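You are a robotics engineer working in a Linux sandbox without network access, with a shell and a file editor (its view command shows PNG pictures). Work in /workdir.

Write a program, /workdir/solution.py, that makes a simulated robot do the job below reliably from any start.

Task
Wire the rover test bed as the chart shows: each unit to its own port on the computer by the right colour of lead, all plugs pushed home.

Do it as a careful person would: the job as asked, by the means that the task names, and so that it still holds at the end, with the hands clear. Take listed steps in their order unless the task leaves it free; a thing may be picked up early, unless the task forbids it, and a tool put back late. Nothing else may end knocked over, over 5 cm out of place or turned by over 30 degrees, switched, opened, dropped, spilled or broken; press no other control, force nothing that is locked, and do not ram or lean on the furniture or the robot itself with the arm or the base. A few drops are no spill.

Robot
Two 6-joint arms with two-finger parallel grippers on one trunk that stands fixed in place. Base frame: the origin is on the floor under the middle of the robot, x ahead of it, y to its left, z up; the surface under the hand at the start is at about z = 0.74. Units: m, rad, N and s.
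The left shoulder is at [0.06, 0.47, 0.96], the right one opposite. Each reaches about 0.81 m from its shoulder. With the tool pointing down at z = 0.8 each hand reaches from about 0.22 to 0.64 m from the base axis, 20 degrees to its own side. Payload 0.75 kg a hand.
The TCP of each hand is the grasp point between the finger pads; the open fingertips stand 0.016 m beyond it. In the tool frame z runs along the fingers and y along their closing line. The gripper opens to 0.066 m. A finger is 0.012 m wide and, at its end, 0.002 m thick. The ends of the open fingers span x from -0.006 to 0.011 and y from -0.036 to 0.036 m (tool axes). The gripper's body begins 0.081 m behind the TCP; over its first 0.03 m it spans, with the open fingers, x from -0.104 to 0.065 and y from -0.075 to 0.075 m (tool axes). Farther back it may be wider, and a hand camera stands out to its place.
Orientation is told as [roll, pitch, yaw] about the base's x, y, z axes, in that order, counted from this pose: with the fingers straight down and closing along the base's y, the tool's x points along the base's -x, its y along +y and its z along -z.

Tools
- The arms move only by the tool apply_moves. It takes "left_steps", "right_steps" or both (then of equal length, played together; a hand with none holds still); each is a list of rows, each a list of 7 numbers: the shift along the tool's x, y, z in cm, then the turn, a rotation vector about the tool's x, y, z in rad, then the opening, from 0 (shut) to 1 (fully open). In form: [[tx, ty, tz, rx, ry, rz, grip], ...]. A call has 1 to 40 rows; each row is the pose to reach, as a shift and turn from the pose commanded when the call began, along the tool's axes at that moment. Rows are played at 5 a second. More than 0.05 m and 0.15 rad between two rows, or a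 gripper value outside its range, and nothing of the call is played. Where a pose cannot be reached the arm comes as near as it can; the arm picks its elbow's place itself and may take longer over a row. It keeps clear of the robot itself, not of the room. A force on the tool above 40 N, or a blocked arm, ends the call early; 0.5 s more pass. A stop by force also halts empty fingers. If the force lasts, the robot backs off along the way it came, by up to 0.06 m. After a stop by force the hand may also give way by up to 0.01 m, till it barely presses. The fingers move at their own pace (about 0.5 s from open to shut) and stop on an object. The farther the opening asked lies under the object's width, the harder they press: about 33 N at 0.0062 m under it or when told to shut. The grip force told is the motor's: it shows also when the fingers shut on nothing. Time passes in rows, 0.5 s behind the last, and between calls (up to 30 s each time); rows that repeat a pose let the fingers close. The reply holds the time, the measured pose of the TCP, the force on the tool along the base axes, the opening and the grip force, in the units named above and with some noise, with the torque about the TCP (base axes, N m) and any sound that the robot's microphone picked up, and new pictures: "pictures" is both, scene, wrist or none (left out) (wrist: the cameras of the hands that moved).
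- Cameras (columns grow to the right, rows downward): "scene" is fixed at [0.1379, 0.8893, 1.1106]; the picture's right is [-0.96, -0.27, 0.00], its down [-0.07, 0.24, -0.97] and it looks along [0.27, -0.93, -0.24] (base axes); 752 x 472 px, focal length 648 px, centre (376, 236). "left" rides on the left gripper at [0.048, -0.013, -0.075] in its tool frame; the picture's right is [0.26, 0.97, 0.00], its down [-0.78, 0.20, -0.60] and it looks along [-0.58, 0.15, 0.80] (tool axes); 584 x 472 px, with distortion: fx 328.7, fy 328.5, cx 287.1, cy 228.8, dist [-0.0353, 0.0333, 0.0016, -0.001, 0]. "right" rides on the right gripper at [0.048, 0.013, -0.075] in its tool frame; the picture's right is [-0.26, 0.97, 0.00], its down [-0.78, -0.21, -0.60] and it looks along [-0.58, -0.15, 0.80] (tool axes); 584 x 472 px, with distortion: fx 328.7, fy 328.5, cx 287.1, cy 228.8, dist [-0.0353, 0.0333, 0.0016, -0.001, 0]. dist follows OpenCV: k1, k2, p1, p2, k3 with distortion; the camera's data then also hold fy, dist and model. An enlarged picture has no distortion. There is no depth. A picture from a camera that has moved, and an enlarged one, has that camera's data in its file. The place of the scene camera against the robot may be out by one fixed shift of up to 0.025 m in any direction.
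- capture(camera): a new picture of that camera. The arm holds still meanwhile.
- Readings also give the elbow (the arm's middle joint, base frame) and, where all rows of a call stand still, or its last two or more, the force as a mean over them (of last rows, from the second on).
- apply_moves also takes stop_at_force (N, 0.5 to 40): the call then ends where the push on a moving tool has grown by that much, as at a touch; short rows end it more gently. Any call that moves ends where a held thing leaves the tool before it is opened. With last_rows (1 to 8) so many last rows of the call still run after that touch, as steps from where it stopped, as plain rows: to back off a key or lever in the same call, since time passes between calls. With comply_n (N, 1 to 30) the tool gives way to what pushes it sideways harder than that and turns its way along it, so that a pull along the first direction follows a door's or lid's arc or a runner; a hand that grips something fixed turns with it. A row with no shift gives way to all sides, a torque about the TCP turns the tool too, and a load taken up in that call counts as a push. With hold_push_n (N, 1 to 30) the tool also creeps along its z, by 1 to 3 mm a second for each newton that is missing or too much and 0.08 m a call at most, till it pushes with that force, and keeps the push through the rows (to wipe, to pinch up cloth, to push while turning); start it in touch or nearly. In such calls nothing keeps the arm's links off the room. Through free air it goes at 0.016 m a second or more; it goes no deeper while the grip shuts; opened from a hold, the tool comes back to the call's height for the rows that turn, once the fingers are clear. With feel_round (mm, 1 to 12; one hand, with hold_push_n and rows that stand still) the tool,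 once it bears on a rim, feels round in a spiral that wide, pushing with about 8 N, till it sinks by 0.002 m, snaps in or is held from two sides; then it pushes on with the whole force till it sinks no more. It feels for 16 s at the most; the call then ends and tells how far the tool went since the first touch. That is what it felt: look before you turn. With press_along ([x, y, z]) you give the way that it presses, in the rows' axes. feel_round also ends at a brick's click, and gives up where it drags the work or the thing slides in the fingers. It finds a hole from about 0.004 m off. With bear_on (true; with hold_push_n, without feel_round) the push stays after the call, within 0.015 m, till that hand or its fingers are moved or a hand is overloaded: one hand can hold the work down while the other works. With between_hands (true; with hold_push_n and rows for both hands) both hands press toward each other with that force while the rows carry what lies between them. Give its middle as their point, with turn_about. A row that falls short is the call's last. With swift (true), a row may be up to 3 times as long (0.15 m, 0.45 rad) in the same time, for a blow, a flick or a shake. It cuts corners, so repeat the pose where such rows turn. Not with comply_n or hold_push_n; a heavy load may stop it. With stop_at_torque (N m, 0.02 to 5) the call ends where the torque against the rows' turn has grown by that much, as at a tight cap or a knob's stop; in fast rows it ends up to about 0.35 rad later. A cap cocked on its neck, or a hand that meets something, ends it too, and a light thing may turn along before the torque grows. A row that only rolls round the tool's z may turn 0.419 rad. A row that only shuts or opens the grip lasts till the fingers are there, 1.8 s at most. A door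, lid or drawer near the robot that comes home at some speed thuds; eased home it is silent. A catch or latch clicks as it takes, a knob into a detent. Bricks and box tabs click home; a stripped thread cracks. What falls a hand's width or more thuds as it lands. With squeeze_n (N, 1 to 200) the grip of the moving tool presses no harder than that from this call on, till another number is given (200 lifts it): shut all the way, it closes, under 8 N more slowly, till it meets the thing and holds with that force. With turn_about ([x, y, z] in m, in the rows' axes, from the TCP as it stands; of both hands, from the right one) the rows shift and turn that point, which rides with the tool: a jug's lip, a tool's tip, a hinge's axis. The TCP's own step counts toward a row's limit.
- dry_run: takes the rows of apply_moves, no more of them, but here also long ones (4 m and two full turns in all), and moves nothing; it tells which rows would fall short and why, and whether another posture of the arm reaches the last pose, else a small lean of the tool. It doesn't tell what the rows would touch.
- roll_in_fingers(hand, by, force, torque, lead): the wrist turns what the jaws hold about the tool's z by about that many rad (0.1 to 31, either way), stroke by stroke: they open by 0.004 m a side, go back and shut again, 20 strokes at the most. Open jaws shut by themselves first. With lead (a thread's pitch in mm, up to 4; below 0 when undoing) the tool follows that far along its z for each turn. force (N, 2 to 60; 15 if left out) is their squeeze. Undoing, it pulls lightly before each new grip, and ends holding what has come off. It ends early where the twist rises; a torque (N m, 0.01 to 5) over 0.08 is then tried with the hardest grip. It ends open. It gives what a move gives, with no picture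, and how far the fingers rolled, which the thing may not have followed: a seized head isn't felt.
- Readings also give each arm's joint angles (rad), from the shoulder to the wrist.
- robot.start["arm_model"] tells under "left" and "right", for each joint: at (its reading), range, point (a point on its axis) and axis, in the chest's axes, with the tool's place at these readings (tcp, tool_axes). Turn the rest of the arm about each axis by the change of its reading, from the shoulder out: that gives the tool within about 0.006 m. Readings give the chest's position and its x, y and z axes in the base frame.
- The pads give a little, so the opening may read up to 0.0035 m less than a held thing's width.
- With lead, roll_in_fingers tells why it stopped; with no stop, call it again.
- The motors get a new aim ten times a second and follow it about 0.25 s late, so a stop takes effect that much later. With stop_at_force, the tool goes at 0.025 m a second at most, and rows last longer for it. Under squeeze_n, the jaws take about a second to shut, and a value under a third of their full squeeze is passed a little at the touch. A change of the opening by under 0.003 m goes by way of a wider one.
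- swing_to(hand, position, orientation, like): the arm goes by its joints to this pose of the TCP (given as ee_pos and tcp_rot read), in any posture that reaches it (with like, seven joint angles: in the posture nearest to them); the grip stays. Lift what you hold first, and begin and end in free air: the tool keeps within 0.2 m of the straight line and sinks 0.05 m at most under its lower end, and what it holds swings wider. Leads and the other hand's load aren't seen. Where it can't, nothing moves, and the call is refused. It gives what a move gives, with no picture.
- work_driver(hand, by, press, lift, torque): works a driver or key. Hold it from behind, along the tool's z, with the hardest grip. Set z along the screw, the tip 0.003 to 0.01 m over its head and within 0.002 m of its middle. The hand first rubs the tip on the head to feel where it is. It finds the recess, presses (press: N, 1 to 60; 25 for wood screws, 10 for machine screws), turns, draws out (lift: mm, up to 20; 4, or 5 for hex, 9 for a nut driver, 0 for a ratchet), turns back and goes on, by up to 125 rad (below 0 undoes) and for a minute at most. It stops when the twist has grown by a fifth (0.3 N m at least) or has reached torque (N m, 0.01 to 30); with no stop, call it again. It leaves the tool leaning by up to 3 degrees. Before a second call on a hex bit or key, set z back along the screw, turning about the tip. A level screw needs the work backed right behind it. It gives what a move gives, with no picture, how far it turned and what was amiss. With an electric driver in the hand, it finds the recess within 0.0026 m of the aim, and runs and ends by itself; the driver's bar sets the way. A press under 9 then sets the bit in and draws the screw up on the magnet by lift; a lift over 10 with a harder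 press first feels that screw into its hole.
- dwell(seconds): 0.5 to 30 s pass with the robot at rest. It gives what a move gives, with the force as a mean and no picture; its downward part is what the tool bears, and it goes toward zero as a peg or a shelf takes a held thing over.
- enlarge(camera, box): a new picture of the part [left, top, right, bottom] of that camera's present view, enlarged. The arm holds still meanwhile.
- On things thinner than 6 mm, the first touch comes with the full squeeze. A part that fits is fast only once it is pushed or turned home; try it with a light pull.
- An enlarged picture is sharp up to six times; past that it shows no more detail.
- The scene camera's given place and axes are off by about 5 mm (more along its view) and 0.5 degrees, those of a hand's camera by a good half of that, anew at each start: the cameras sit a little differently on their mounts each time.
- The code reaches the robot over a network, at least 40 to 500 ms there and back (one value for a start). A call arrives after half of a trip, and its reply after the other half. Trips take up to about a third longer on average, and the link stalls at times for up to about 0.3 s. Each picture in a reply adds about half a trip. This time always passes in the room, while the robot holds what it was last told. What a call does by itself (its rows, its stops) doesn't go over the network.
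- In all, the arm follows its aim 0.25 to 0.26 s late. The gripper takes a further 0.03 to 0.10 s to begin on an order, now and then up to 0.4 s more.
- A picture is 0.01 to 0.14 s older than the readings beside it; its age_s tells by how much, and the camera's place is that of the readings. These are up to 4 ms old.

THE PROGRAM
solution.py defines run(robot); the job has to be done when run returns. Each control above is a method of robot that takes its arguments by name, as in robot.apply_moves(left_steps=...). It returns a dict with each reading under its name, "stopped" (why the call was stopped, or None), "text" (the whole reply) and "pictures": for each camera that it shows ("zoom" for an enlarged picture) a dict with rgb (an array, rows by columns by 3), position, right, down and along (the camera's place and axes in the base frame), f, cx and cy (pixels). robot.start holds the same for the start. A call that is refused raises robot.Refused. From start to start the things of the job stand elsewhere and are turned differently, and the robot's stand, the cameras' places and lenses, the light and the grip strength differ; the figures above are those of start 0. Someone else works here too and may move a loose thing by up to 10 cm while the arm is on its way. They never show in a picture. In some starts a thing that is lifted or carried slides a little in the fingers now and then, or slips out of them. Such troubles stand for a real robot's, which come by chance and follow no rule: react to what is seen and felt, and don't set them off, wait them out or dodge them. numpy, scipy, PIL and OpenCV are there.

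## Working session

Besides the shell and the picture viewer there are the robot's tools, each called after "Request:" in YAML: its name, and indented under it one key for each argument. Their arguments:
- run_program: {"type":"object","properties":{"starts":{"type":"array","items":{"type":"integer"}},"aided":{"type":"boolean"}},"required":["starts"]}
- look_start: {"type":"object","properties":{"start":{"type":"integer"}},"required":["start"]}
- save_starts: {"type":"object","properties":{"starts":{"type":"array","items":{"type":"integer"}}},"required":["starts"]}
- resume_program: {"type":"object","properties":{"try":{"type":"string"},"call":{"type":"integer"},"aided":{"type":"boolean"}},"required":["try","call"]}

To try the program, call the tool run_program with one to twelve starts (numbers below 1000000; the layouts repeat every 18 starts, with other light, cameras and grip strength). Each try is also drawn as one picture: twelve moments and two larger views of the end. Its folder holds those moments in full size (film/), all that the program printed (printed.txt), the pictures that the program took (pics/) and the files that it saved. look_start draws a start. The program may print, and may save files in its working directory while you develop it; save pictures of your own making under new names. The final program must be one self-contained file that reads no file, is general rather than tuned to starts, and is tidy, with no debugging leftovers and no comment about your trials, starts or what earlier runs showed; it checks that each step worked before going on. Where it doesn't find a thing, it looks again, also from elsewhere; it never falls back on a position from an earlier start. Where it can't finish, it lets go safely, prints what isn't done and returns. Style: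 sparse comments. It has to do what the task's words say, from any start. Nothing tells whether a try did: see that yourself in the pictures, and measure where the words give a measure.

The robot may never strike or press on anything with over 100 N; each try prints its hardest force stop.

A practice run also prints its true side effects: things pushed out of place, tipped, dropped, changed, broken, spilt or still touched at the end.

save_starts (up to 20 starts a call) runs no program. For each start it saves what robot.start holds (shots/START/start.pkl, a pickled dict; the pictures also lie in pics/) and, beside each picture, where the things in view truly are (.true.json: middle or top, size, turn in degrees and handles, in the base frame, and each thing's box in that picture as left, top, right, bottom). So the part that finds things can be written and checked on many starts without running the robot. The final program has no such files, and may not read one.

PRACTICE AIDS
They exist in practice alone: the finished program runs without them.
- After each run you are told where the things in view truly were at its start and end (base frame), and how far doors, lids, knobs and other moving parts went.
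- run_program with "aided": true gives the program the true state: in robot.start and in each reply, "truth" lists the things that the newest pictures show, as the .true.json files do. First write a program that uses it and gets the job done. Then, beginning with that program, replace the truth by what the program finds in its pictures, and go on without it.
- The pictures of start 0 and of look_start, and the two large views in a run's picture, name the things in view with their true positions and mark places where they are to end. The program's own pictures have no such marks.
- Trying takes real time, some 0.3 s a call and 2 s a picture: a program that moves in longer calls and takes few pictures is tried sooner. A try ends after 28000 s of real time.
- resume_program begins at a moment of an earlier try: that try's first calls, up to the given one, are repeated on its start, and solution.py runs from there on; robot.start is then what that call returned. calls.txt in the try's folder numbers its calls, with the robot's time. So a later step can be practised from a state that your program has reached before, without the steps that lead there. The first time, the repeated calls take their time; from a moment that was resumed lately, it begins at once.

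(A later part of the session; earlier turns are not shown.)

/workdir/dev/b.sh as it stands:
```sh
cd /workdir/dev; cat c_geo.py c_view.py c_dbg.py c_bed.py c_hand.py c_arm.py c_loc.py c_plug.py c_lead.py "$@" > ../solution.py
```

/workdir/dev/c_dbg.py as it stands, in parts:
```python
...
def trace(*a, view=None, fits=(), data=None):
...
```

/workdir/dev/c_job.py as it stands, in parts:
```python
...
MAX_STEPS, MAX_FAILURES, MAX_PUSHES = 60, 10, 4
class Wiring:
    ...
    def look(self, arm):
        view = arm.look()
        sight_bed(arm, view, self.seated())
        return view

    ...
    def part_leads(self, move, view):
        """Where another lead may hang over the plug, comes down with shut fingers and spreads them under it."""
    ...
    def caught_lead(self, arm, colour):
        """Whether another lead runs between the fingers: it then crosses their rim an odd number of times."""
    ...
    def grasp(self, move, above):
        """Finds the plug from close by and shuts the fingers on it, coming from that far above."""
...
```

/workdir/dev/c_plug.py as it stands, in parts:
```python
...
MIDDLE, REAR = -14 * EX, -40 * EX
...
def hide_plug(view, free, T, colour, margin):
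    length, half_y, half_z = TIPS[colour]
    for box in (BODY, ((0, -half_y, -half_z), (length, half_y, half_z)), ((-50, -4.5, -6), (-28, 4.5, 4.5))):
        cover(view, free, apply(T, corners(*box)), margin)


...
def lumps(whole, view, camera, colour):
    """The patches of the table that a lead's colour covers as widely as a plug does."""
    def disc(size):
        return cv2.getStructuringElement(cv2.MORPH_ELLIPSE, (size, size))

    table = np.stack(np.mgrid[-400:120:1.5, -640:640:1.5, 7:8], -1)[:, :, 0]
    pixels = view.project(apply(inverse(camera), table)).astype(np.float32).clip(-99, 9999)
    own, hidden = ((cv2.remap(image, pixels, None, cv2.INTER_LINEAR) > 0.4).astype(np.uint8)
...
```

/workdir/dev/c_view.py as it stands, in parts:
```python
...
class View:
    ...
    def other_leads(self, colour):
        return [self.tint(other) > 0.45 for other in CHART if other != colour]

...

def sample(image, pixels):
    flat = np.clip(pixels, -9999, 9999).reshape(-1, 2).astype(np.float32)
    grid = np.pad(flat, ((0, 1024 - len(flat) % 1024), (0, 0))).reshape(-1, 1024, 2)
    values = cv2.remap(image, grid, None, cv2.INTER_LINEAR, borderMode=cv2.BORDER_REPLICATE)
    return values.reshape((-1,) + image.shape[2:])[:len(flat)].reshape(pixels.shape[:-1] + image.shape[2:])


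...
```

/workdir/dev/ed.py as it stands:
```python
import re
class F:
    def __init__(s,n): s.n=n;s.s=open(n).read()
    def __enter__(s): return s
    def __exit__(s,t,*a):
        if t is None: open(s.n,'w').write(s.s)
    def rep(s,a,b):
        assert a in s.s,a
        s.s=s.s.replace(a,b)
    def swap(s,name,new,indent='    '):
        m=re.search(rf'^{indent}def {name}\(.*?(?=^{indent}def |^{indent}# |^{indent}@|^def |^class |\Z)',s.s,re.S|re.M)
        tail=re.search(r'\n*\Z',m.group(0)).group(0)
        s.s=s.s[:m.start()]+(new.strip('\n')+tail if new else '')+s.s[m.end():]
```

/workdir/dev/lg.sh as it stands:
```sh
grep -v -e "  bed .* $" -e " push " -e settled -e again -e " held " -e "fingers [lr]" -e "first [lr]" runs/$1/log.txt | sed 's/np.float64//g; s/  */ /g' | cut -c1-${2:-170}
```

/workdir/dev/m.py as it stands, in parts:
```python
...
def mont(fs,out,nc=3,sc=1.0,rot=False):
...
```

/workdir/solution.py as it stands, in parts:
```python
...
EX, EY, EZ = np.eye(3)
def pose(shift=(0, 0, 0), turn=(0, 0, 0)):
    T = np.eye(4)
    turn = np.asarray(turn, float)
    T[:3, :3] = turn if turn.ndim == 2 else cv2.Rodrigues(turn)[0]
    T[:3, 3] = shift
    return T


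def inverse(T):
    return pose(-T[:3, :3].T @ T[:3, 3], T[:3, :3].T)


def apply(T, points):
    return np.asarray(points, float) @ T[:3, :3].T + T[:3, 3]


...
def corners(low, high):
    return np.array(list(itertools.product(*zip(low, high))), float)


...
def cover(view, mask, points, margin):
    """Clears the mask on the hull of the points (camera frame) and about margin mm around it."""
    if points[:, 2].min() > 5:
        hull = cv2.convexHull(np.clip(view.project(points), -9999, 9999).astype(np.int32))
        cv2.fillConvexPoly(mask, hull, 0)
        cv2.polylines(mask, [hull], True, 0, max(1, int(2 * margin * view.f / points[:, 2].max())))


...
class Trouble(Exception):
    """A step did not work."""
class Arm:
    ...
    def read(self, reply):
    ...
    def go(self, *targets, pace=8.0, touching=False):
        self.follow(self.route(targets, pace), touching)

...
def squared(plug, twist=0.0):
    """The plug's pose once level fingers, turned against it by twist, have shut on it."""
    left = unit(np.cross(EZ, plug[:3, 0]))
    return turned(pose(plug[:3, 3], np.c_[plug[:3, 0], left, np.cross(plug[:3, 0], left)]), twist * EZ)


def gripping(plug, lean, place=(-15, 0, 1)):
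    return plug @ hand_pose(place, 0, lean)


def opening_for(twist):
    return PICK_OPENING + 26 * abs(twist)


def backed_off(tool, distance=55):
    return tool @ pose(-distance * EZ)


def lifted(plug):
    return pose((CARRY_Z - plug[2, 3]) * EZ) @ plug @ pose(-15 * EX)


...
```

View /workdir/view/m.png

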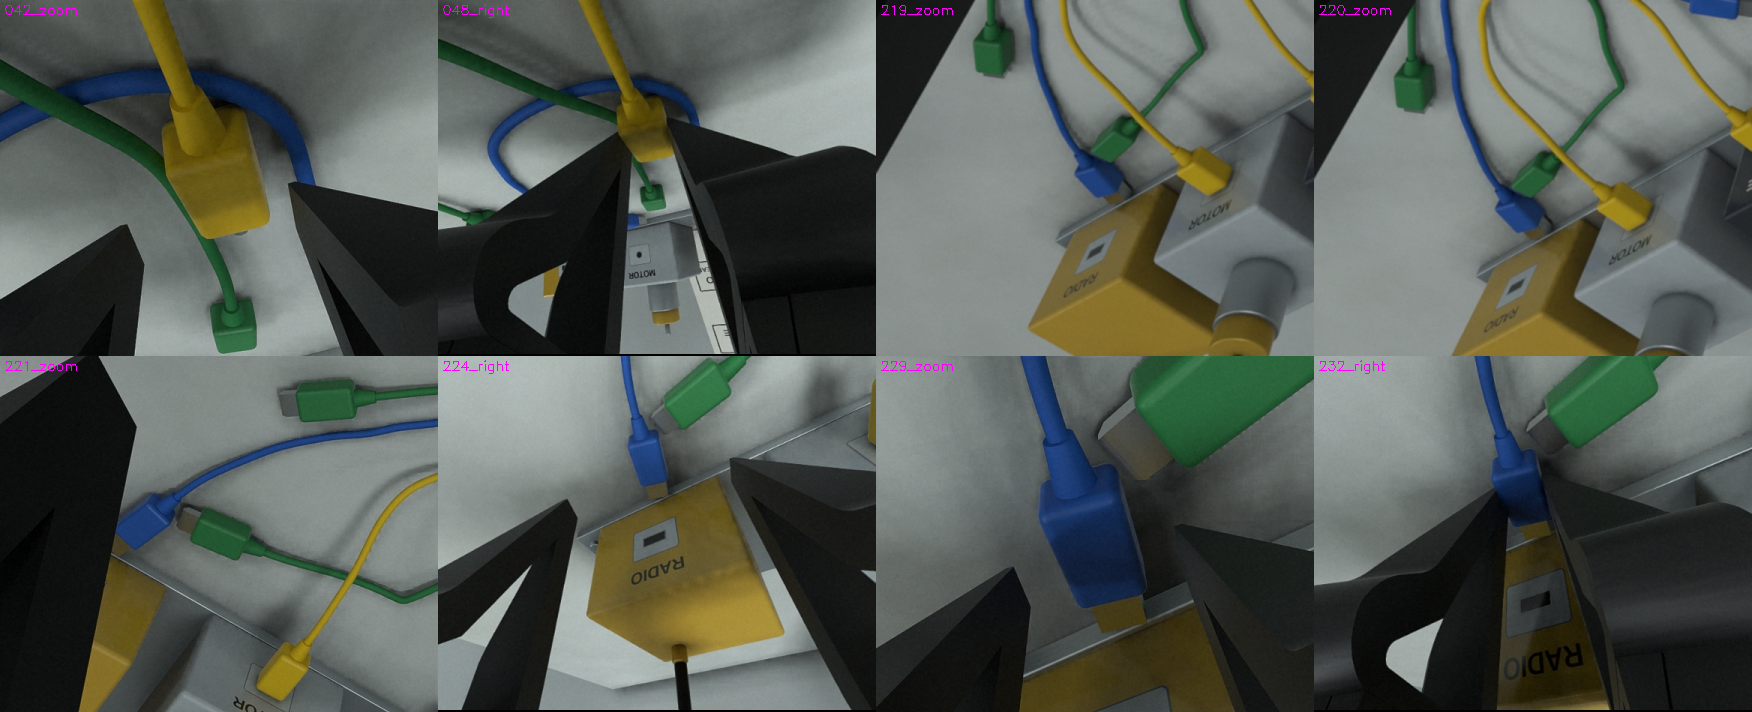

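```bash
cd /workdir; sed -n 170,214p runs/036_start152/calls.txt | tr '\n' ';'; echo; head -3 runs/036_start152/calls.txt; ls runs/036_start152/pics/*.png | awk -F/ '{print $NF}' | sort -n | awk -F_ '$1>=210 && $1<=275' | tr '\n' ' '; cat dev/c_dbg.py; cat dev/c_hand.py
```

```text
170 313.6 s apply_moves;171 315.0 s apply_moves;172 316.4 s apply_moves;173 317.7 s apply_moves;174 319.2 s apply_moves;175 320.7 s apply_moves;176 322.4 s apply_moves;177 324.6 s apply_moves;178 327.3 s apply_moves;179 328.7 s swing_to;180 333.3 s apply_moves;181 333.8 s capture;182 334.9 s capture;183 338.2 s enlarge;184 338.9 s enlarge;185 341.1 s enlarge;186 342.7 s enlarge;187 343.4 s enlarge;188 350.9 s apply_moves;189 351.3 s capture;190 353.5 s apply_moves;191 356.5 s apply_moves;192 357.9 s apply_moves;193 359.3 s apply_moves;194 359.7 s enlarge;195 362.1 s apply_moves;196 363.5 s apply_moves;197 364.0 s capture;198 366.6 s apply_moves;199 370.7 s apply_moves;200 372.7 s apply_moves;201 374.5 s apply_moves;202 376.2 s apply_moves;203 378.5 s apply_moves;204 384.1 s apply_moves;205 384.7 s capture;206 385.6 s capture;207 388.3 s enlarge;208 389.0 s enlarge;209 394.9 s apply_moves;210 395.4 s capture;211 397.7 s apply_moves;212 398.3 s enlarge;213 401.4 s apply_moves;214 402.9 s apply_moves;
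1 2.1 s apply_moves
2 4.7 s apply_moves
3 7.1 s apply_moves
215_left.png 216_right.png 217_zoom.png 218_zoom.png 219_zoom.png 220_zoom.png 221_zoom.png 224_right.png 229_zoom.png 232_right.png 241_left.png 242_right.png 243_zoom.png 244_zoom.png 247_left.png 249_zoom.png 257_zoom.png 260_zoom.png 272_left.png 273_right.png 275_zoom.png import pickle, os
np.set_printoptions(precision=1, suppress=True, linewidth=200)
COUNT = [0]
U = np.array([1, 1, 1, DEG, DEG, DEG])
LOG = []
RESUMED = False
def brief(p):
    return f'({p[0,3]:.0f},{p[1,3]:.0f},{heading(p)/DEG:.0f})'
def fmt(a):
    return f"{a:.2f}" if isinstance(a, (float, np.floating)) else str(a)
def trace(*a, view=None, fits=(), data=None):
    tag = ""
    if view is not None:
        COUNT[0] += 1
        tag = f"#{COUNT[0]}"
        os.makedirs("dbg", exist_ok=True)
        im = (255 * (view.rgb[..., ::-1].clip(0) / 255) ** .7).astype("u1").copy()
        im[view.free < .5] //= 2
        for f in fits:
            for x, m in zip(np.clip(view.project(apply(f.pose, f.outline[:, :3])), -999, 9999), f.matched):
                cv2.circle(im, tuple((x * 8).astype(int).tolist()), 8, (255, 255, 0) if m else (255, 0, 255), -1, 16, 3)
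        cv2.imwrite(f"dbg/{COUNT[0]:03d}.jpg", im[::-1, ::-1], [1, 88])
        if data is not None:
            pickle.dump(dict(data, poses=[f.pose for f in fits], raw=view.raw, free=np.packbits(view.free > .5)), open(f"dbg/{COUNT[0]:03d}.pkl", "wb"))
    print(tag, *[fmt(x) for x in a], file=open('log.txt', 'a'))
_init = View.__init__
def _new(self, picture):
    _init(self, picture)
    self.raw = dict(picture, rgb=cv2.imencode(".png", np.ascontiguousarray(picture["rgb"]))[1])
View.__init__ = _new


# Tool frame: the corners of a finger, with y counted from its inner face.
TIP_REAR, TIP_FRONT, TIP_OUTER = np.array([(8, -0.13, 15.5), (-1.67, -0.25, 15.18), (8, 1.68, 15.5)])
FRONT_SLOPE, REAR_SLOPE = np.array([(-0.359, 0.101, -1), (0.203, 0.437, -1)])
FINGER = np.array([TIP_REAR, TIP_FRONT, TIP_OUTER, TIP_FRONT + 66 * FRONT_SLOPE, TIP_OUTER + 42 * REAR_SLOPE,
                   (16.5, 4, -26.5)])
KNUCKLE = np.array([(x, y, z) for x, z in ((18, -24), (25, -36), (25, -56), (-22, -56)) for y in (7, 45)], float)
HOUSING = np.vstack([np.mgrid[-104:65:12j, -75:75:11j, -111:-81:2j].reshape(3, -1).T,
                     np.mgrid[-104:45:7j, -50:50:5j, -200:-140:3j].reshape(3, -1).T,
                     np.mgrid[40:62:2j, -35:35:6j, -70:-69].reshape(3, -1).T])
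PINCH = np.array([3.2, 0, 14.0])
FULL_OPENING, PICK_OPENING = 66.0, 29.0
DOWN = np.diag([-1.0, 1, -1])


def on_finger(points, side, width):
    return np.asarray(points) * (1, side, 1) + side * width / 2 * EY


def hand_points(width):
    finger = np.vstack([np.linspace(FINGER[:3], FINGER[[5, 3, 4]], 8).reshape(-1, 3), KNUCKLE])
    return np.vstack([on_finger(finger, 1, width), on_finger(finger, -1, width), HOUSING])


def hand_pose(pinch, yaw, lean):
    """The tool's pose with the fingertips at a point, turned by yaw and pointing forward by lean."""
    return pose(pinch, yaw * EZ) @ pose(turn=-lean * EY) @ pose(turn=DOWN) @ pose(-PINCH)


def finger_outline(width):
    edges = ((TIP_REAR, TIP_FRONT, (0, -1, 0.3)), (TIP_FRONT, TIP_FRONT + 40 * FRONT_SLOPE, (-0.3, -1, 0)),
             (TIP_OUTER, TIP_OUTER + 25 * REAR_SLOPE, EX))
    rows = []
    for side, (a, b, bright) in itertools.product((1, -1), edges):
        ends = on_finger([a + 0.08 * (b - a), b + 0.08 * (a - b)], side, width)
        rows.append(segment(*ends, on_finger(bright, side, 0), STEP, np.linalg.norm(b - a) / 24))
    return np.vstack(rows)


def cover(view, mask, points, margin):
    """Clears the mask on the hull of the points (camera frame) and about margin mm around it."""
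    if points[:, 2].min() > 5:
        hull = cv2.convexHull(np.clip(view.project(points), -9999, 9999).astype(np.int32))
        cv2.fillConvexPoly(mask, hull, 0)
        cv2.polylines(mask, [hull], True, 0, max(1, int(2 * margin * view.f / points[:, 2].max())))
```

```bash
cd /workdir/dev; cat > /tmp/e3.py <<'EOF'
import sys; sys.path.insert(0,'.')
from ed import F
with F('c_job.py') as f:
    f.swap('pick','''
    def cables_at_hand(self, arm, colour):
        """The pixels about the fingertips that show another lead as thick as a cable would look there."""
        view, T = arm.look(), inverse(arm.mount) @ arm.held
        scale, outside = view.f / apply(T, MIDDLE)[2], np.ones_like(view.grey)
        cover(view, outside, apply(T, corners((-28, -18, -5), (8, 18, 9))), 1)
        hide_plug(view, view.free, T, colour, 0)
        leads = np.any(view.other_leads(colour), 0).astype(np.uint8)
        thin, thick = (cv2.morphologyEx(leads, cv2.MORPH_OPEN, disc(round(width * scale))) for width in (2.7, 7))
        cables = (thin > cv2.dilate(thick, disc(round(5 * scale)))) & (outside == 0) & (view.free > 0.5)
        view.rgb[cables & (np.indices(cables.shape).sum(0) % 4 == 0)] = 255, 0, 255 #D
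        trace("  athand", cables.sum(), view=view, data=dict(colour=colour, T=T, width=arm.width, mount=arm.mount))
        return cables

    def lift(self, arm, colour, wary):
        """Lifts the gripped plug; if wary, it is set down again where another lead comes up with it."""
        start, plug = arm.tool, arm.tool @ arm.held
        clear, top = (T @ inverse(arm.held) for T in (plug @ pose((-5, 0, 8)), lifted(squared(plug))))
        if not wary:
            return arm.go(clear, top, pace=15)
        arm.go(clear, pose(-22 * EZ) @ top, pace=15)
        cables = self.cables_at_hand(arm, colour)
        arm.go(top, pace=15)
        if cables.any():
            cables &= self.cables_at_hand(arm, colour)
            trace("  RIDING", cables.sum(), arm.width)
        if cables.sum() > 100:
            arm.go(clear, pose(2 * EZ) @ start, touching=True)
            arm.held = None
            raise Trouble("another lead came up with the plug")

    def pick(self, move, view):
        arm = move.arm
        covered = self.part_leads(move, view)
        if not covered:
            arm.opening = max(44, opening_for(move.twist) + 4)
            arm.go(backed_off(gripping(squared(move.plug, move.twist), move.lean), 28), pace=12)
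        self.grasp(move, 12 if covered else 14)
        if covered and self.caught_lead(arm, move.socket.colour):
            arm.held = None
            raise Trouble("another lead lies between the fingers")
        self.lift(arm, move.socket.colour, covered and self.failures[move.socket] < MAX_FAILURES / 2)
        if arm.width < 11.5:
            raise Trouble("the plug has slipped out")
''')
with F('c_plug.py') as f:
    f.rep('''    def disc(size):
        return cv2.getStructuringElement(cv2.MORPH_ELLIPSE, (size, size))

''','')
with F('c_view.py') as f:
    f.rep('''def sample(image, pixels):''','''def disc(size):
    return cv2.getStructuringElement(cv2.MORPH_ELLIPSE, (size, size))


def sample(image, pixels):''')
EOF
python3 /tmp/e3.py; sh b.sh c_job.py; python3 -c "import ast;ast.parse(open('../solution.py').read())"
```

```text
(no output)
```

Request:
run_program:
  starts: [97,152,115,170,188,126,144,129,147,135]

```text
start 97: the program ran to its end; ended at 671 s after 367 calls; force stops 0; side effects: none; picture: runs/037_start97/film.png
truly, at the start (base frame, m): blue lead middle [0.3, -0.064, 0.744]; blue plug middle [0.338, 0.06, 0.747], turned -48.0 degrees; blue plug middle [0.424, -0.069, 0.747], turned -57.0 degrees; red lead middle [0.364, 0.335, 0.743]; red plug middle [0.408, 0.446, 0.747], turned -54.0 degrees; red plug middle [0.483, 0.34, 0.747], turned -54.0 degrees; green lead middle [0.286, -0.067, 0.743]; green plug middle [0.399, -0.023, 0.747], turned -96.0 degrees; green plug middle [0.372, -0.147, 0.747], turned -101.0 degrees; yellow lead middle [0.346, 0.266, 0.744]; yellow plug middle [0.464, 0.279, 0.747], turned -117.0 degrees; yellow plug middle [0.408, 0.162, 0.747], turned -117.0 degrees
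truly, at the end (base frame, m): blue lead middle [0.422, 0.204, 0.76]; blue plug middle [0.522, 0.26, 0.78], turned -90.0 degrees; blue plug middle [0.522, 0.149, 0.78], turned -90.0 degrees; red lead middle [0.447, 0.238, 0.77]; red plug middle [0.521, 0.375, 0.78], turned -90.0 degrees; red plug middle [0.521, 0.103, 0.78], turned -91.0 degrees; green lead middle [0.447, -0.078, 0.773]; green plug middle [0.52, 0.057, 0.78], turned -89.0 degrees; green plug middle [0.521, -0.215, 0.78], turned -90.0 degrees; yellow lead middle [0.423, -0.039, 0.761]; yellow plug middle [0.52, 0.011, 0.78], turned -90.0 degrees; yellow plug middle [0.521, -0.1, 0.78], turned -90.0 degrees
A step did not work: another lead came up with the plug.
A step did not work: another lead came up with the plug.
All eight plugs are home.
8 plugged 873 s real 87 cpu

start 152: the program ran to its end; ended at 645 s after 363 calls; force stops 0; side effects: none; picture: runs/037_start152/film.png
truly, at the start (base frame, m): blue lead middle [0.372, -0.136, 0.743]; blue plug middle [0.448, -0.064, 0.747], turned -71.0 degrees; blue plug middle [0.491, -0.187, 0.747], turned -71.0 degrees; red lead middle [0.261, 0.133, 0.743]; red plug middle [0.338, 0.224, 0.747], turned -73.0 degrees; red plug middle [0.376, 0.099, 0.747], turned -74.0 degrees; green lead middle [0.317, -0.15, 0.744]; green plug middle [0.438, -0.126, 0.747], turned -114.0 degrees; green plug middle [0.384, -0.245, 0.747], turned -114.0 degrees; yellow lead middle [0.265, 0.003, 0.743]; yellow plug middle [0.379, 0.042, 0.747], turned -104.0 degrees; yellow plug middle [0.347, -0.084, 0.747], turned -104.0 degrees
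truly, at the end (base frame, m): blue lead middle [0.426, 0.114, 0.759]; blue plug middle [0.522, 0.16, 0.78], turned -90.0 degrees; blue plug middle [0.522, 0.049, 0.78], turned -90.0 degrees; red lead middle [0.449, 0.139, 0.764]; red plug middle [0.521, 0.275, 0.78], turned -90.0 degrees; red plug middle [0.521, 0.003, 0.78], turned -90.0 degrees; green lead middle [0.448, -0.179, 0.77]; green plug middle [0.52, -0.043, 0.78], turned -90.0 degrees; green plug middle [0.52, -0.315, 0.78], turned -90.0 degrees; yellow lead middle [0.422, -0.147, 0.759]; yellow plug middle [0.521, -0.089, 0.78], turned -90.0 degrees; yellow plug middle [0.521, -0.2, 0.78], turned -90.0 degrees
All eight plugs are home.
8 plugged 831 s real 73 cpu

start 115: the program ran to its end; ended at 558 s after 375 calls; force stops 0; side effects: none; picture: runs/037_start115/film.png
truly, at the start (base frame, m): blue lead middle [0.3, -0.064, 0.744]; blue plug middle [0.338, 0.06, 0.747], turned -48.0 degrees; blue plug middle [0.424, -0.069, 0.747], turned -57.0 degrees; red lead middle [0.364, 0.335, 0.743]; red plug middle [0.408, 0.446, 0.747], turned -54.0 degrees; red plug middle [0.483, 0.34, 0.747], turned -54.0 degrees; green lead middle [0.286, -0.067, 0.743]; green plug middle [0.399, -0.023, 0.747], turned -96.0 degrees; green plug middle [0.372, -0.148, 0.747], turned -101.0 degrees; yellow lead middle [0.346, 0.265, 0.744]; yellow plug middle [0.464, 0.279, 0.747], turned -117.0 degrees; yellow plug middle [0.408, 0.162, 0.747], turned -117.0 degrees
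truly, at the end (base frame, m): blue lead middle [0.422, 0.203, 0.76]; blue plug middle [0.522, 0.26, 0.78], turned -90.0 degrees; blue plug middle [0.522, 0.149, 0.78], turned -90.0 degrees; red lead middle [0.447, 0.238, 0.771]; red plug middle [0.521, 0.375, 0.78], turned -90.0 degrees; red plug middle [0.521, 0.103, 0.78], turned -91.0 degrees; green lead middle [0.447, -0.079, 0.773]; green plug middle [0.52, 0.057, 0.78], turned -89.0 degrees; green plug middle [0.52, -0.215, 0.78], turned -90.0 degrees; yellow lead middle [0.423, -0.041, 0.761]; yellow plug middle [0.52, 0.011, 0.78], turned -90.0 degrees; yellow plug middle [0.521, -0.1, 0.78], turned -90.0 degrees
A step did not work: another lead came up with the plug.
A step did not work: another lead came up with the plug.
All eight plugs are home.
8 plugged 774 s real 89 cpu

start 170: the program ran to its end; ended at 810 s after 499 calls; force stops 0; side effects: none; picture: runs/037_start170/film.png
truly, at the start (base frame, m): blue lead middle [0.372, -0.136, 0.743]; blue plug middle [0.448, -0.064, 0.747], turned -71.0 degrees; blue plug middle [0.491, -0.187, 0.747], turned -71.0 degrees; red lead middle [0.261, 0.133, 0.743]; red plug middle [0.338, 0.224, 0.747], turned -73.0 degrees; red plug middle [0.376, 0.099, 0.747], turned -74.0 degrees; green lead middle [0.317, -0.15, 0.744]; green plug middle [0.438, -0.126, 0.747], turned -114.0 degrees; green plug middle [0.384, -0.245, 0.747], turned -114.0 degrees; yellow lead middle [0.265, 0.003, 0.743]; yellow plug middle [0.379, 0.042, 0.747], turned -104.0 degrees; yellow plug middle [0.347, -0.084, 0.747], turned -104.0 degrees
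truly, at the end (base frame, m): blue lead middle [0.426, 0.109, 0.76]; blue plug middle [0.522, 0.16, 0.78], turned -90.0 degrees; blue plug middle [0.522, 0.049, 0.78], turned -89.0 degrees; red lead middle [0.449, 0.138, 0.764]; red plug middle [0.521, 0.275, 0.78], turned -90.0 degrees; red plug middle [0.521, 0.003, 0.78], turned -90.0 degrees; green lead middle [0.447, -0.176, 0.769]; green plug middle [0.52, -0.043, 0.78], turned -90.0 degrees; green plug middle [0.52, -0.315, 0.78], turned -91.0 degrees; yellow lead middle [0.424, -0.143, 0.756]; yellow plug middle [0.52, -0.089, 0.779], turned -90.0 degrees; yellow plug middle [0.521, -0.2, 0.78], turned -89.0 degrees
A step did not work: another lead came up with the plug.
A step did not work: another lead came up with the plug.
A step did not work: another lead came up with the plug.
A step did not work: the green cable is not where it was seen.
A step did not work: the green cable is not where it was seen.
A step did not work: the green cable is not where it was seen.
The yellow plug is not home in DRIVE on the computer.
The yellow plug is not home in DRIVE on the computer.
All eight plugs are home.
8 plugged 1047 s real 123 cpu

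start 188: the program ran to its end; ended at 727 s after 515 calls; force stops 0; side effects: none; picture: runs/037_start188/film.png
truly, at the start (base frame, m): blue lead middle [0.372, -0.136, 0.743]; blue plug middle [0.448, -0.064, 0.747], turned -71.0 degrees; blue plug middle [0.491, -0.187, 0.747], turned -71.0 degrees; red lead middle [0.261, 0.133, 0.743]; red plug middle [0.338, 0.224, 0.747], turned -73.0 degrees; red plug middle [0.376, 0.099, 0.747], turned -74.0 degrees; green lead middle [0.317, -0.15, 0.744]; green plug middle [0.438, -0.126, 0.747], turned -114.0 degrees; green plug middle [0.384, -0.245, 0.747], turned -114.0 degrees; yellow lead middle [0.265, 0.003, 0.743]; yellow plug middle [0.379, 0.042, 0.747], turned -104.0 degrees; yellow plug middle [0.347, -0.084, 0.747], turned -104.0 degrees
truly, at the end (base frame, m): blue lead middle [0.429, 0.098, 0.76]; blue plug middle [0.522, 0.16, 0.78], turned -90.0 degrees; blue plug middle [0.522, 0.049, 0.78], turned -90.0 degrees; red lead middle [0.449, 0.139, 0.764]; red plug middle [0.521, 0.275, 0.78], turned -89.0 degrees; red plug middle [0.521, 0.003, 0.78], turned -90.0 degrees; green lead middle [0.448, -0.178, 0.768]; green plug middle [0.52, -0.043, 0.78], turned -90.0 degrees; green plug middle [0.52, -0.314, 0.78], turned -92.0 degrees; yellow lead middle [0.428, -0.169, 0.758]; yellow plug middle [0.521, -0.089, 0.78], turned -89.0 degrees; yellow plug middle [0.521, -0.2, 0.78], turned -89.0 degrees
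A step did not work: another lead came up with the plug.
A step did not work: another lead came up with the plug.
The yellow plug is not home in DRIVE on the computer.
The yellow plug is not home in MOTOR on the motor.
All eight plugs are home.
8 plugged 1064 s real 124 cpu

start 126: the program ran to its end; ended at 1404 s after 748 calls; force stops 0; side effects: none; picture: runs/037_start126/film.png
truly, at the start (base frame, m): blue lead middle [0.254, -0.024, 0.746]; blue plug middle [0.343, 0.059, 0.747], turned -80.0 degrees; blue plug middle [0.367, -0.069, 0.747], turned -79.0 degrees; red lead middle [0.314, 0.267, 0.743]; red plug middle [0.426, 0.31, 0.747], turned -102.0 degrees; red plug middle [0.399, 0.183, 0.747], turned -102.0 degrees; green lead middle [0.324, -0.081, 0.743]; green plug middle [0.431, -0.028, 0.747], turned -97.0 degrees; green plug middle [0.416, -0.157, 0.747], turned -97.0 degrees; yellow lead middle [0.261, 0.072, 0.743]; yellow plug middle [0.358, 0.142, 0.747], turned -87.0 degrees; yellow plug middle [0.364, 0.012, 0.747], turned -87.0 degrees; wiring chart middle [0.733, 0.111, 0.873], turned -93.0 degrees
truly, at the end (base frame, m): blue lead middle [0.459, 0.14, 0.773]; blue plug middle [0.472, 0.26, 0.78], turned -90.0 degrees; blue plug middle [0.424, -0.022, 0.752], turned -35.0 degrees; red lead middle [0.398, 0.24, 0.765]; red plug middle [0.471, 0.375, 0.78], turned -90.0 degrees; red plug middle [0.471, 0.103, 0.78], turned -91.0 degrees; green lead middle [0.394, -0.078, 0.774]; green plug middle [0.47, 0.057, 0.78], turned -88.0 degrees; green plug middle [0.47, -0.214, 0.78], turned -91.0 degrees; yellow lead middle [0.393, -0.08, 0.765]; yellow plug middle [0.47, 0.01, 0.78], turned -87.0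 degrees; yellow plug middle [0.471, -0.1, 0.78], turned -91.0 degrees
The blue plug lay on its side.
The blue plug lay on its side.
The blue plug lay on its side.
The blue plug lay on its side.
The blue plug lay on its side.
The blue plug lay on its side.
The blue plug lay on its side.
The blue plug lay on its side.
A step did not work: the blue plug does not lie as it was seen.
A step did not work: the blue plug does not lie as it was seen.
A step did not work: the blue plug does not lie as it was seen.
The blue plug lay on its side.
The blue plug lay on its side.
The blue plug lay on its side.
The blue plug lay on its side.
A step did not work: the blue plug is not seen well.
A step did not work: a pose is out of reach.
A step did not work: the blue plug is not seen well.
Not done: the blue plug is not home in CAMERA on the computer.
7 plugged 1855 s real 258 cpu

start 144: the program ran to its end; ended at 1788 s after 838 calls; force stops 0; side effects: none; picture: runs/037_start144/film.png
truly, at the start (base frame, m): blue lead middle [0.254, -0.024, 0.746]; blue plug middle [0.343, 0.059, 0.747], turned -80.0 degrees; blue plug middle [0.367, -0.069, 0.747], turned -79.0 degrees; red lead middle [0.314, 0.266, 0.743]; red plug middle [0.426, 0.31, 0.747], turned -102.0 degrees; red plug middle [0.399, 0.182, 0.747], turned -102.0 degrees; green lead middle [0.324, -0.081, 0.743]; green plug middle [0.431, -0.028, 0.747], turned -97.0 degrees; green plug middle [0.415, -0.157, 0.747], turned -97.0 degrees; yellow lead middle [0.261, 0.072, 0.743]; yellow plug middle [0.358, 0.142, 0.747], turned -87.0 degrees; yellow plug middle [0.364, 0.012, 0.747], turned -87.0 degrees
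truly, at the end (base frame, m): blue lead middle [0.371, 0.202, 0.761]; blue plug middle [0.472, 0.26, 0.78], turned -90.0 degrees; blue plug middle [0.472, 0.149, 0.78], turned -90.0 degrees; red lead middle [0.398, 0.24, 0.766]; red plug middle [0.471, 0.375, 0.78], turned -90.0 degrees; red plug middle [0.471, 0.103, 0.78], turned -90.0 degrees; green lead middle [0.294, 0.037, 0.753]; green plug middle [0.47, 0.057, 0.779], turned -90.0 degrees; yellow lead middle [0.377, -0.025, 0.764]; yellow plug middle [0.471, 0.011, 0.78], turned -91.0 degrees; yellow plug middle [0.471, -0.1, 0.78], turned -90.0 degrees
A step did not work: another lead came up with the plug.
A step did not work: the blue plug is not seen well.
A step did not work: another lead came up with the plug.
A step did not work: another lead came up with the plug.
A step did not work: another lead lies between the fingers.
A step did not work: another lead came up with the plug.
Not done: the green plug is not home in RADIO on the radio.
7 plugged 2051 s real 292 cpu

start 129: the program ran to its end; ended at 565 s after 342 calls; force stops 0; side effects: none; picture: runs/037_start129/film.png
truly, at the start (base frame, m): blue lead middle [0.357, 0.023, 0.743]; blue plug middle [0.455, 0.093, 0.747], turned -87.0 degrees; blue plug middle [0.462, -0.037, 0.747], turned -87.0 degrees; red lead middle [0.266, 0.374, 0.743]; red plug middle [0.344, 0.47, 0.747], turned -64.0 degrees; red plug middle [0.368, 0.365, 0.747], turned -57.0 degrees; green lead middle [0.25, -0.004, 0.742]; green plug middle [0.361, 0.04, 0.747], turned -102.0 degrees; green plug middle [0.335, -0.087, 0.747], turned -101.0 degrees; yellow lead middle [0.348, 0.252, 0.743]; yellow plug middle [0.461, 0.302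, 0.747], turned -92.0 degrees; yellow plug middle [0.434, 0.179, 0.747], turned -96.0 degrees
truly, at the end (base frame, m): blue lead middle [0.423, 0.248, 0.76]; blue plug middle [0.522, 0.31, 0.78], turned -90.0 degrees; blue plug middle [0.522, 0.199, 0.78], turned -89.0 degrees; red lead middle [0.447, 0.289, 0.771]; red plug middle [0.521, 0.425, 0.78], turned -90.0 degrees; red plug middle [0.52, 0.153, 0.78], turned -91.0 degrees; green lead middle [0.447, -0.029, 0.771]; green plug middle [0.52, 0.107, 0.78], turned -89.0 degrees; green plug middle [0.52, -0.165, 0.78], turned -90.0 degrees; yellow lead middle [0.422, 0.01, 0.76]; yellow plug middle [0.521, 0.061, 0.78], turned -90.0 degrees; yellow plug middle [0.521, -0.05, 0.78], turned -90.0 degrees
A step did not work: the yellow plug does not lie as it was seen.
A step did not work: the yellow plug does not lie as it was seen.
All eight plugs are home.
8 plugged 705 s real 81 cpu

start 147: the program ran to its end; ended at 591 s after 411 calls; force stops 0; side effects: none; picture: runs/037_start147/film.png
truly, at the start (base frame, m): blue lead middle [0.357, 0.023, 0.743]; blue plug middle [0.455, 0.093, 0.747], turned -87.0 degrees; blue plug middle [0.462, -0.037, 0.747], turned -87.0 degrees; red lead middle [0.266, 0.374, 0.743]; red plug middle [0.344, 0.47, 0.747], turned -64.0 degrees; red plug middle [0.368, 0.365, 0.747], turned -57.0 degrees; green lead middle [0.25, -0.004, 0.742]; green plug middle [0.361, 0.04, 0.747], turned -102.0 degrees; green plug middle [0.335, -0.087, 0.747], turned -101.0 degrees; yellow lead middle [0.348, 0.252, 0.743]; yellow plug middle [0.461, 0.302, 0.747], turned -92.0 degrees; yellow plug middle [0.434, 0.179, 0.747], turned -96.0 degrees
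truly, at the end (base frame, m): blue lead middle [0.426, 0.24, 0.759]; blue plug middle [0.522, 0.31, 0.78], turned -89.0 degrees; blue plug middle [0.522, 0.199, 0.78], turned -89.0 degrees; red lead middle [0.447, 0.289, 0.77]; red plug middle [0.521, 0.425, 0.78], turned -90.0 degrees; red plug middle [0.521, 0.153, 0.78], turned -91.0 degrees; green lead middle [0.446, -0.03, 0.769]; green plug middle [0.52, 0.106, 0.78], turned -86.0 degrees; green plug middle [0.52, -0.165, 0.78], turned -91.0 degrees; yellow lead middle [0.424, 0.009, 0.759]; yellow plug middle [0.521, 0.061, 0.78], turned -90.0 degrees; yellow plug middle [0.521, -0.05, 0.78], turned -90.0 degrees
A step did not work: the yellow plug does not lie as it was seen.
A step did not work: the yellow plug does not lie as it was seen.
The green plug is not home in RADIO on the radio.
All eight plugs are home.
8 plugged 834 s real 108 cpu

start 135: the program ran to its end; ended at 738 s after 481 calls; force stops 0; side effects: none; picture: runs/037_start135/film.png
truly, at the start (base frame, m): blue lead middle [0.336, -0.146, 0.743]; blue plug middle [0.427, -0.066, 0.747], turned -81.0 degrees; blue plug middle [0.447, -0.194, 0.747], turned -81.0 degrees; red lead middle [0.387, 0.144, 0.744]; red plug middle [0.446, 0.246, 0.747], turned -67.0 degrees; red plug middle [0.511, 0.124, 0.747], turned -68.0 degrees; green lead middle [0.426, -0.44, 0.743]; green plug middle [0.471, -0.329, 0.747], turned -55.0 degrees; green plug middle [0.545, -0.436, 0.747], turned -55.0 degrees; yellow lead middle [0.351, 0.145, 0.743]; yellow plug middle [0.457, 0.193, 0.747], turned -99.0 degrees; yellow plug middle [0.443, 0.064, 0.747], turned -99.0 degrees
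truly, at the end (base frame, m): blue lead middle [0.422, 0.103, 0.761]; blue plug middle [0.522, 0.16, 0.78], turned -90.0 degrees; blue plug middle [0.522, 0.049, 0.781], turned -90.0 degrees; red lead middle [0.448, 0.139, 0.767]; red plug middle [0.521, 0.275, 0.78], turned -90.0 degrees; red plug middle [0.521, 0.003, 0.78], turned -90.0 degrees; green lead middle [0.448, -0.179, 0.77]; green plug middle [0.52, -0.043, 0.78], turned -90.0 degrees; green plug middle [0.52, -0.315, 0.78], turned -90.0 degrees; yellow lead middle [0.422, -0.137, 0.759]; yellow plug middle [0.521, -0.089, 0.78], turned -90.0 degrees; yellow plug middle [0.521, -0.2, 0.78], turned -90.0 degrees
A step did not work: another lead came up with the plug.
A step did not work: another lead came up with the plug.
A step did not work: another lead came up with the plug.
A step did not work: another lead came up with the plug.
All eight plugs are home.
8 plugged 992 s real 122 cpu
```

```bash
cd /workdir; cat > dev/ri.py <<'EOF'
import sys,glob,re,cv2,numpy as np
sys.path.insert(0,'dev');from m import mont
ims=[]
for d in sorted(glob.glob(f'runs/{sys.argv[1]}_*')):
    L=open(d+'/log.txt').read().split('\n');out=[]
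    for i,l in enumerate(L):
        if 'RIDING' in l:
            n=int(l.split()[1]);a,b=[x.split() for x in L[i-6:i] if 'athand' in x][-2:]
            out.append(f'{a[2]}/{b[2]}/{n}')
            if n>int(sys.argv[2]) or int(b[2])>250:
                for x in (a,b):
                    im=cv2.imread(f'{d}/dbg/{int(x[0][1:]):03d}.jpg')[190:400,185:415].copy()
                    cv2.putText(im,f'{d[14:]} {x[0]} {n}',(2,12),0,.45,(255,255,255),1);ims.append(im)
    print(d[14:],sum('athand' in l for l in L)-len(out),*out)
mont(ims,'view/m.png',8,1)
EOF
python3 dev/ri.py 037 20
```

```text
115 3 1172/1133/828 639/609/308 57/0/0
126 7 321/0/0 328/311/1 120/37/0 326/0/0
129 2 234/76/51
135 6 727/533/257 652/689/373 1013/949/665 942/925/568 639/58/31 33/187/0
144 8 107/0/0 79/451/0 910/1000/498 286/334/0 1268/1212/1033 1267/1151/785 523/482/428
147 4 211/93/36 552/35/0 193/0/0 22/0/0
152 5 336/33/0 536/292/0
170 6 743/393/271 324/4/0 446/412/403 264/182/175
188 8 452/77/73 208/571/0 371/177/99 60/200/0 730/692/113 675/564/139 318/0/0
97 3 1138/1137/823 560/398/307 357/0/0
```

View /workdir/view/m.png

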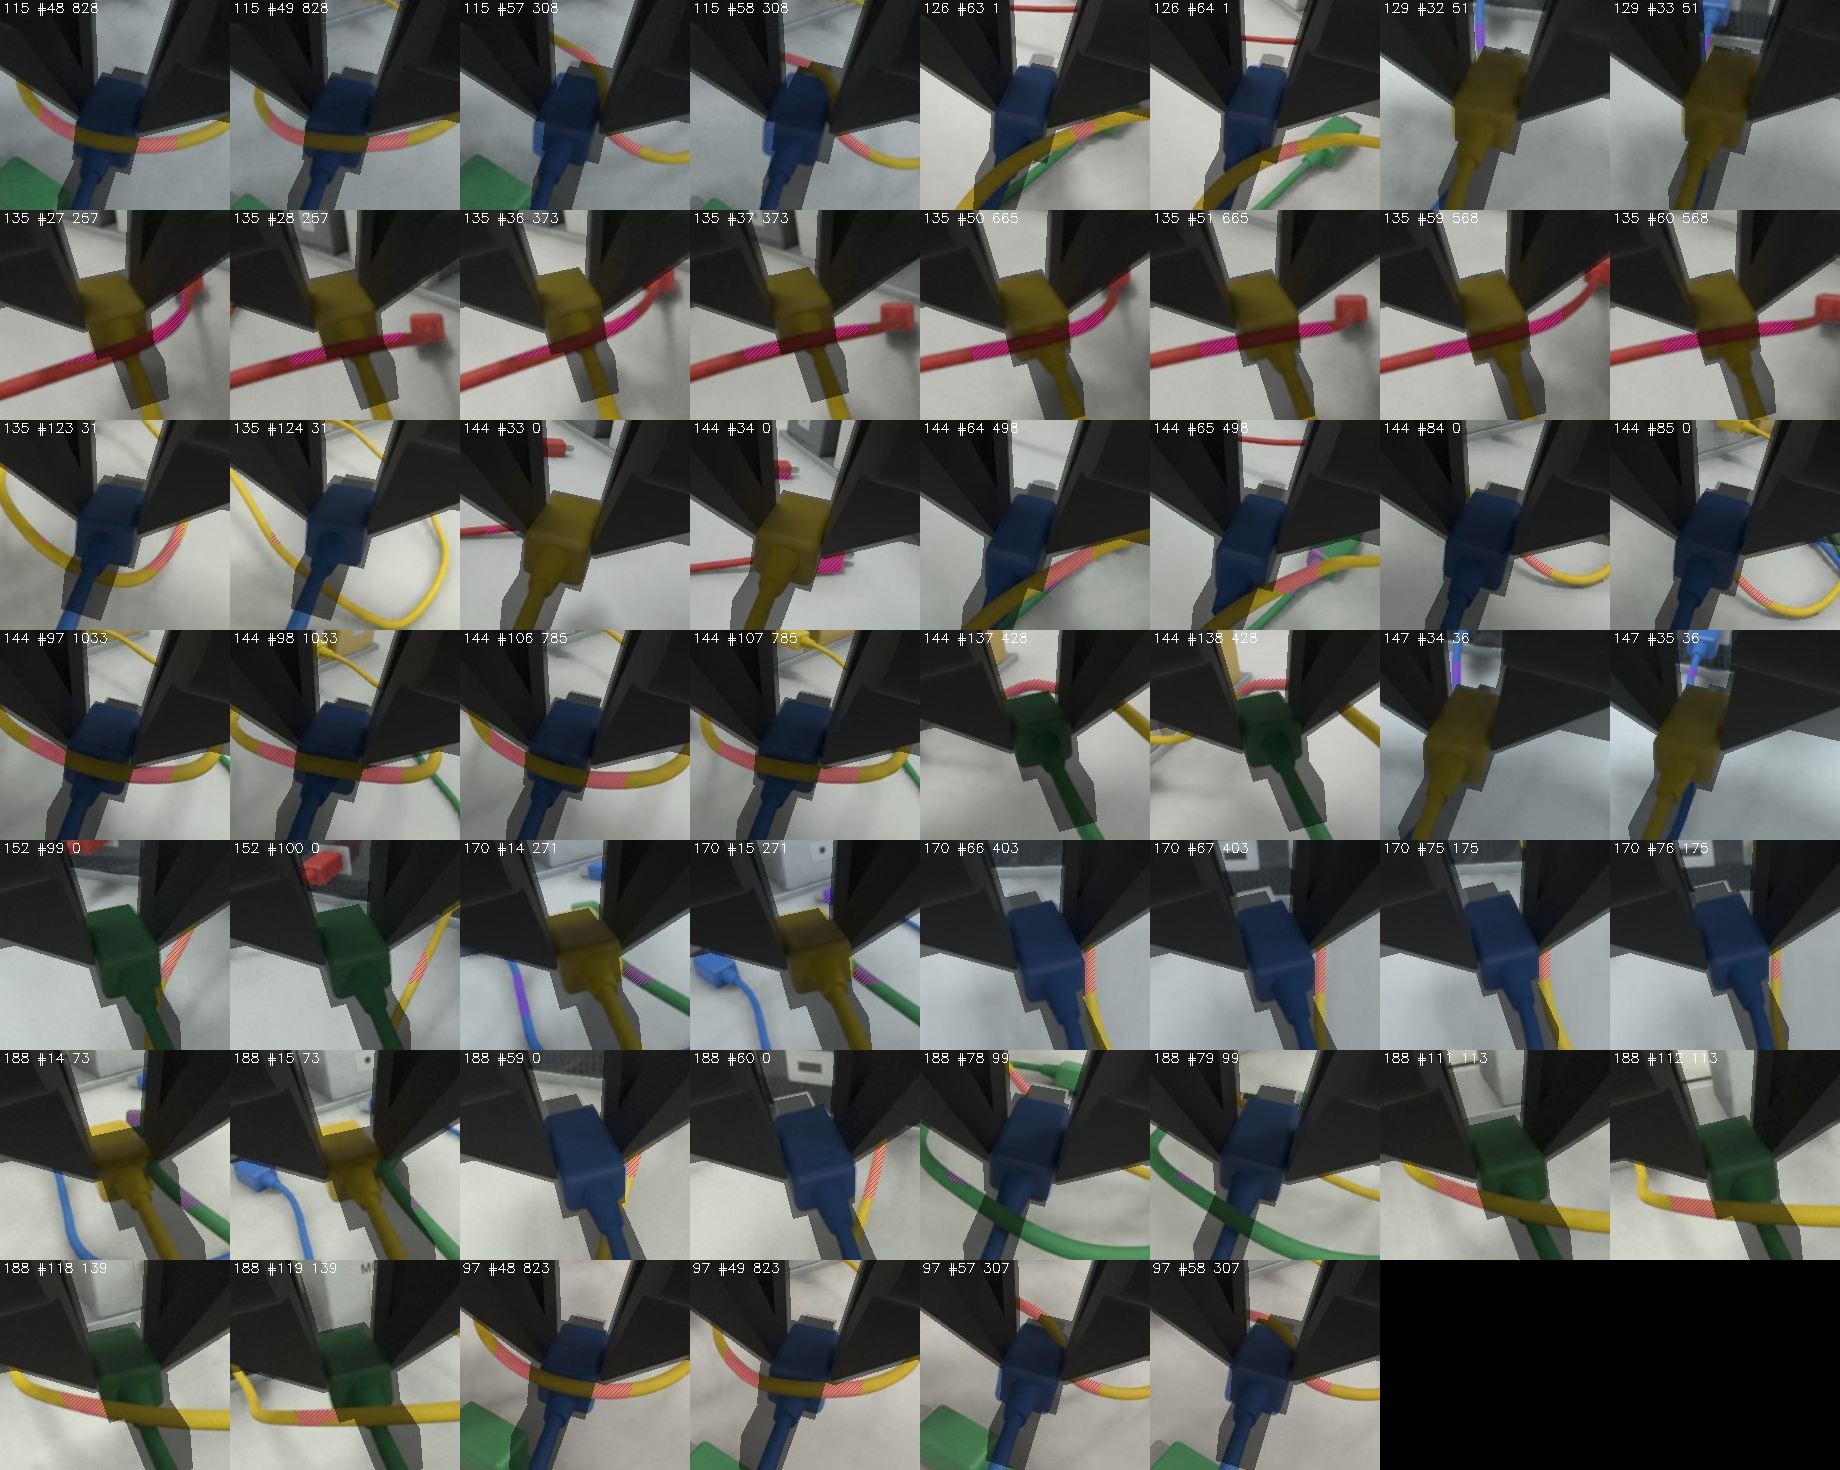

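```bash
cd /workdir; sh dev/lg.sh 037_start126 150 | grep "order\|plan\|TROUBLE\|tow" | head -32; python3 dev/ov.py 037_start126 0 12 4
```

```text
 order {'red': 30.8, 'blue': 30.1, 'yellow': 28.3, 'green': 34.5} y-68>-180:0.0 b-19>180:0.2 r98>23:0.0 r227>295:0.0
 plan yellow -180 right 0.00 lean 33 twist 0 (-106,-68,-1) None 
 tow -180.00 (-112,59,-1) 0.00
 order {'red': 41.0, 'blue': 27.4, 'yellow': 16.0, 'green': 29.0} y66>-69:0.0 b-19>180:0.2 g-241>-295:0.0 g-113>-23:0.0
 plan green -23 right 0.99 lean 18 twist 0 (-42,-113,-7) (-62,-26,16) ASIDE
 order {'red': 39.6, 'blue': 27.4, 'yellow': 12.1, 'green': 29.0} y66>-69:-3.0 b-18>180:0.2 g-237>-295:0.0 g-25>-23:0.0
 plan yellow -69 left 0.00 lean 33 twist 0 (-114,66,47) None 
 order {'red': 24.0, 'blue': 25.9, 'green': 30.3} r98>23:0.0 r227>295:0.0 b-28>180:0.2 g-26>-23:0.0
 plan red 23 left 0.15 lean 33 twist 0 (-69,98,-12) None 
 tow 23.00 (-45,227,-12) 0.22
 order {'red': 12.0, 'blue': 27.0, 'green': 30.3} r229>295:0.0 b-28>180:0.2 g-238>-295:0.0 g-23>-23:0.0
 plan red 295 left 0.43 lean 42 twist 0 (-43,229,22) None 
 order {'blue': 24.0, 'green': 30.3} b-28>180:0.2 g-23>-23:0.0 g-238>-295:0.0 b-146>69:13.0
 plan blue 180 left 0.08 lean 30 twist 0 (-116,-28,48) None 
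 order {'blue': 24.0, 'green': 26.5} b13>180:-2.7 g-25>-23:0.0 g-238>-295:0.0 b-159>69:13.0
 plan blue 180 left 0.08 lean 30 twist 0 (-165,13,68) None 
 order {'blue': 24.0, 'green': 26.5} b63>180:-2.8 g-25>-23:0.0 g-238>-295:0.0 b-146>69:12.3
 plan blue 180 left 0.09 lean 30 twist 0 (-166,63,72) None 
 order {'blue': 24.0, 'green': 26.5} b117>180:-2.8 g-22>-23:0.0 g-238>-295:0.0 b-150>69:9.6
 plan blue 180 left 0.11 lean 30 twist 0 (-166,117,75) None 
 order {'blue': 24.0, 'green': 26.8} b9>180:-2.7 g-26>-23:0.0 g-238>-295:0.0 b-163>69:13.0
 plan blue 180 left 0.08 lean 30 twist 0 (-83,9,30) None 
 order {'blue': 24.0, 'green': 26.5} b101>180:-2.8 g-22>-23:0.0 g-238>-295:0.0 b-158>69:10.4
 plan blue 180 left 0.08 lean 30 twist 0 (-64,101,39) None 
 order {'blue': 24.0, 'green': 26.5} b144>180:-2.7 g-23>-23:0.0 g-238>-295:0.0 b-172>69:8.2
 plan blue 180 left 0.08 lean 30 twist 0 (-64,144,44) None 
 order {'blue': 24.0, 'green': 26.5} b103>180:-2.7 g-23>-23:0.0 g-238>-295:0.0 b-172>69:10.3
 plan blue 180 left 0.08 lean 30 twist 0 (-121,103,53) None 
 order {'blue': 24.0, 'green': 26.5} b154>180:-2.7 g-22>-23:0.0 g-238>-295:0.0 b-183>69:8.0
 plan blue 180 left 0.48 lean 27 twist 0 (-199,154,84) None 
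 plan blue 180 right 2.47 lean 24 twist 0 (-81,-183,-26) (-152,34,16) 
 TROUBLE the blue plug does not lie as it was seen
31
```

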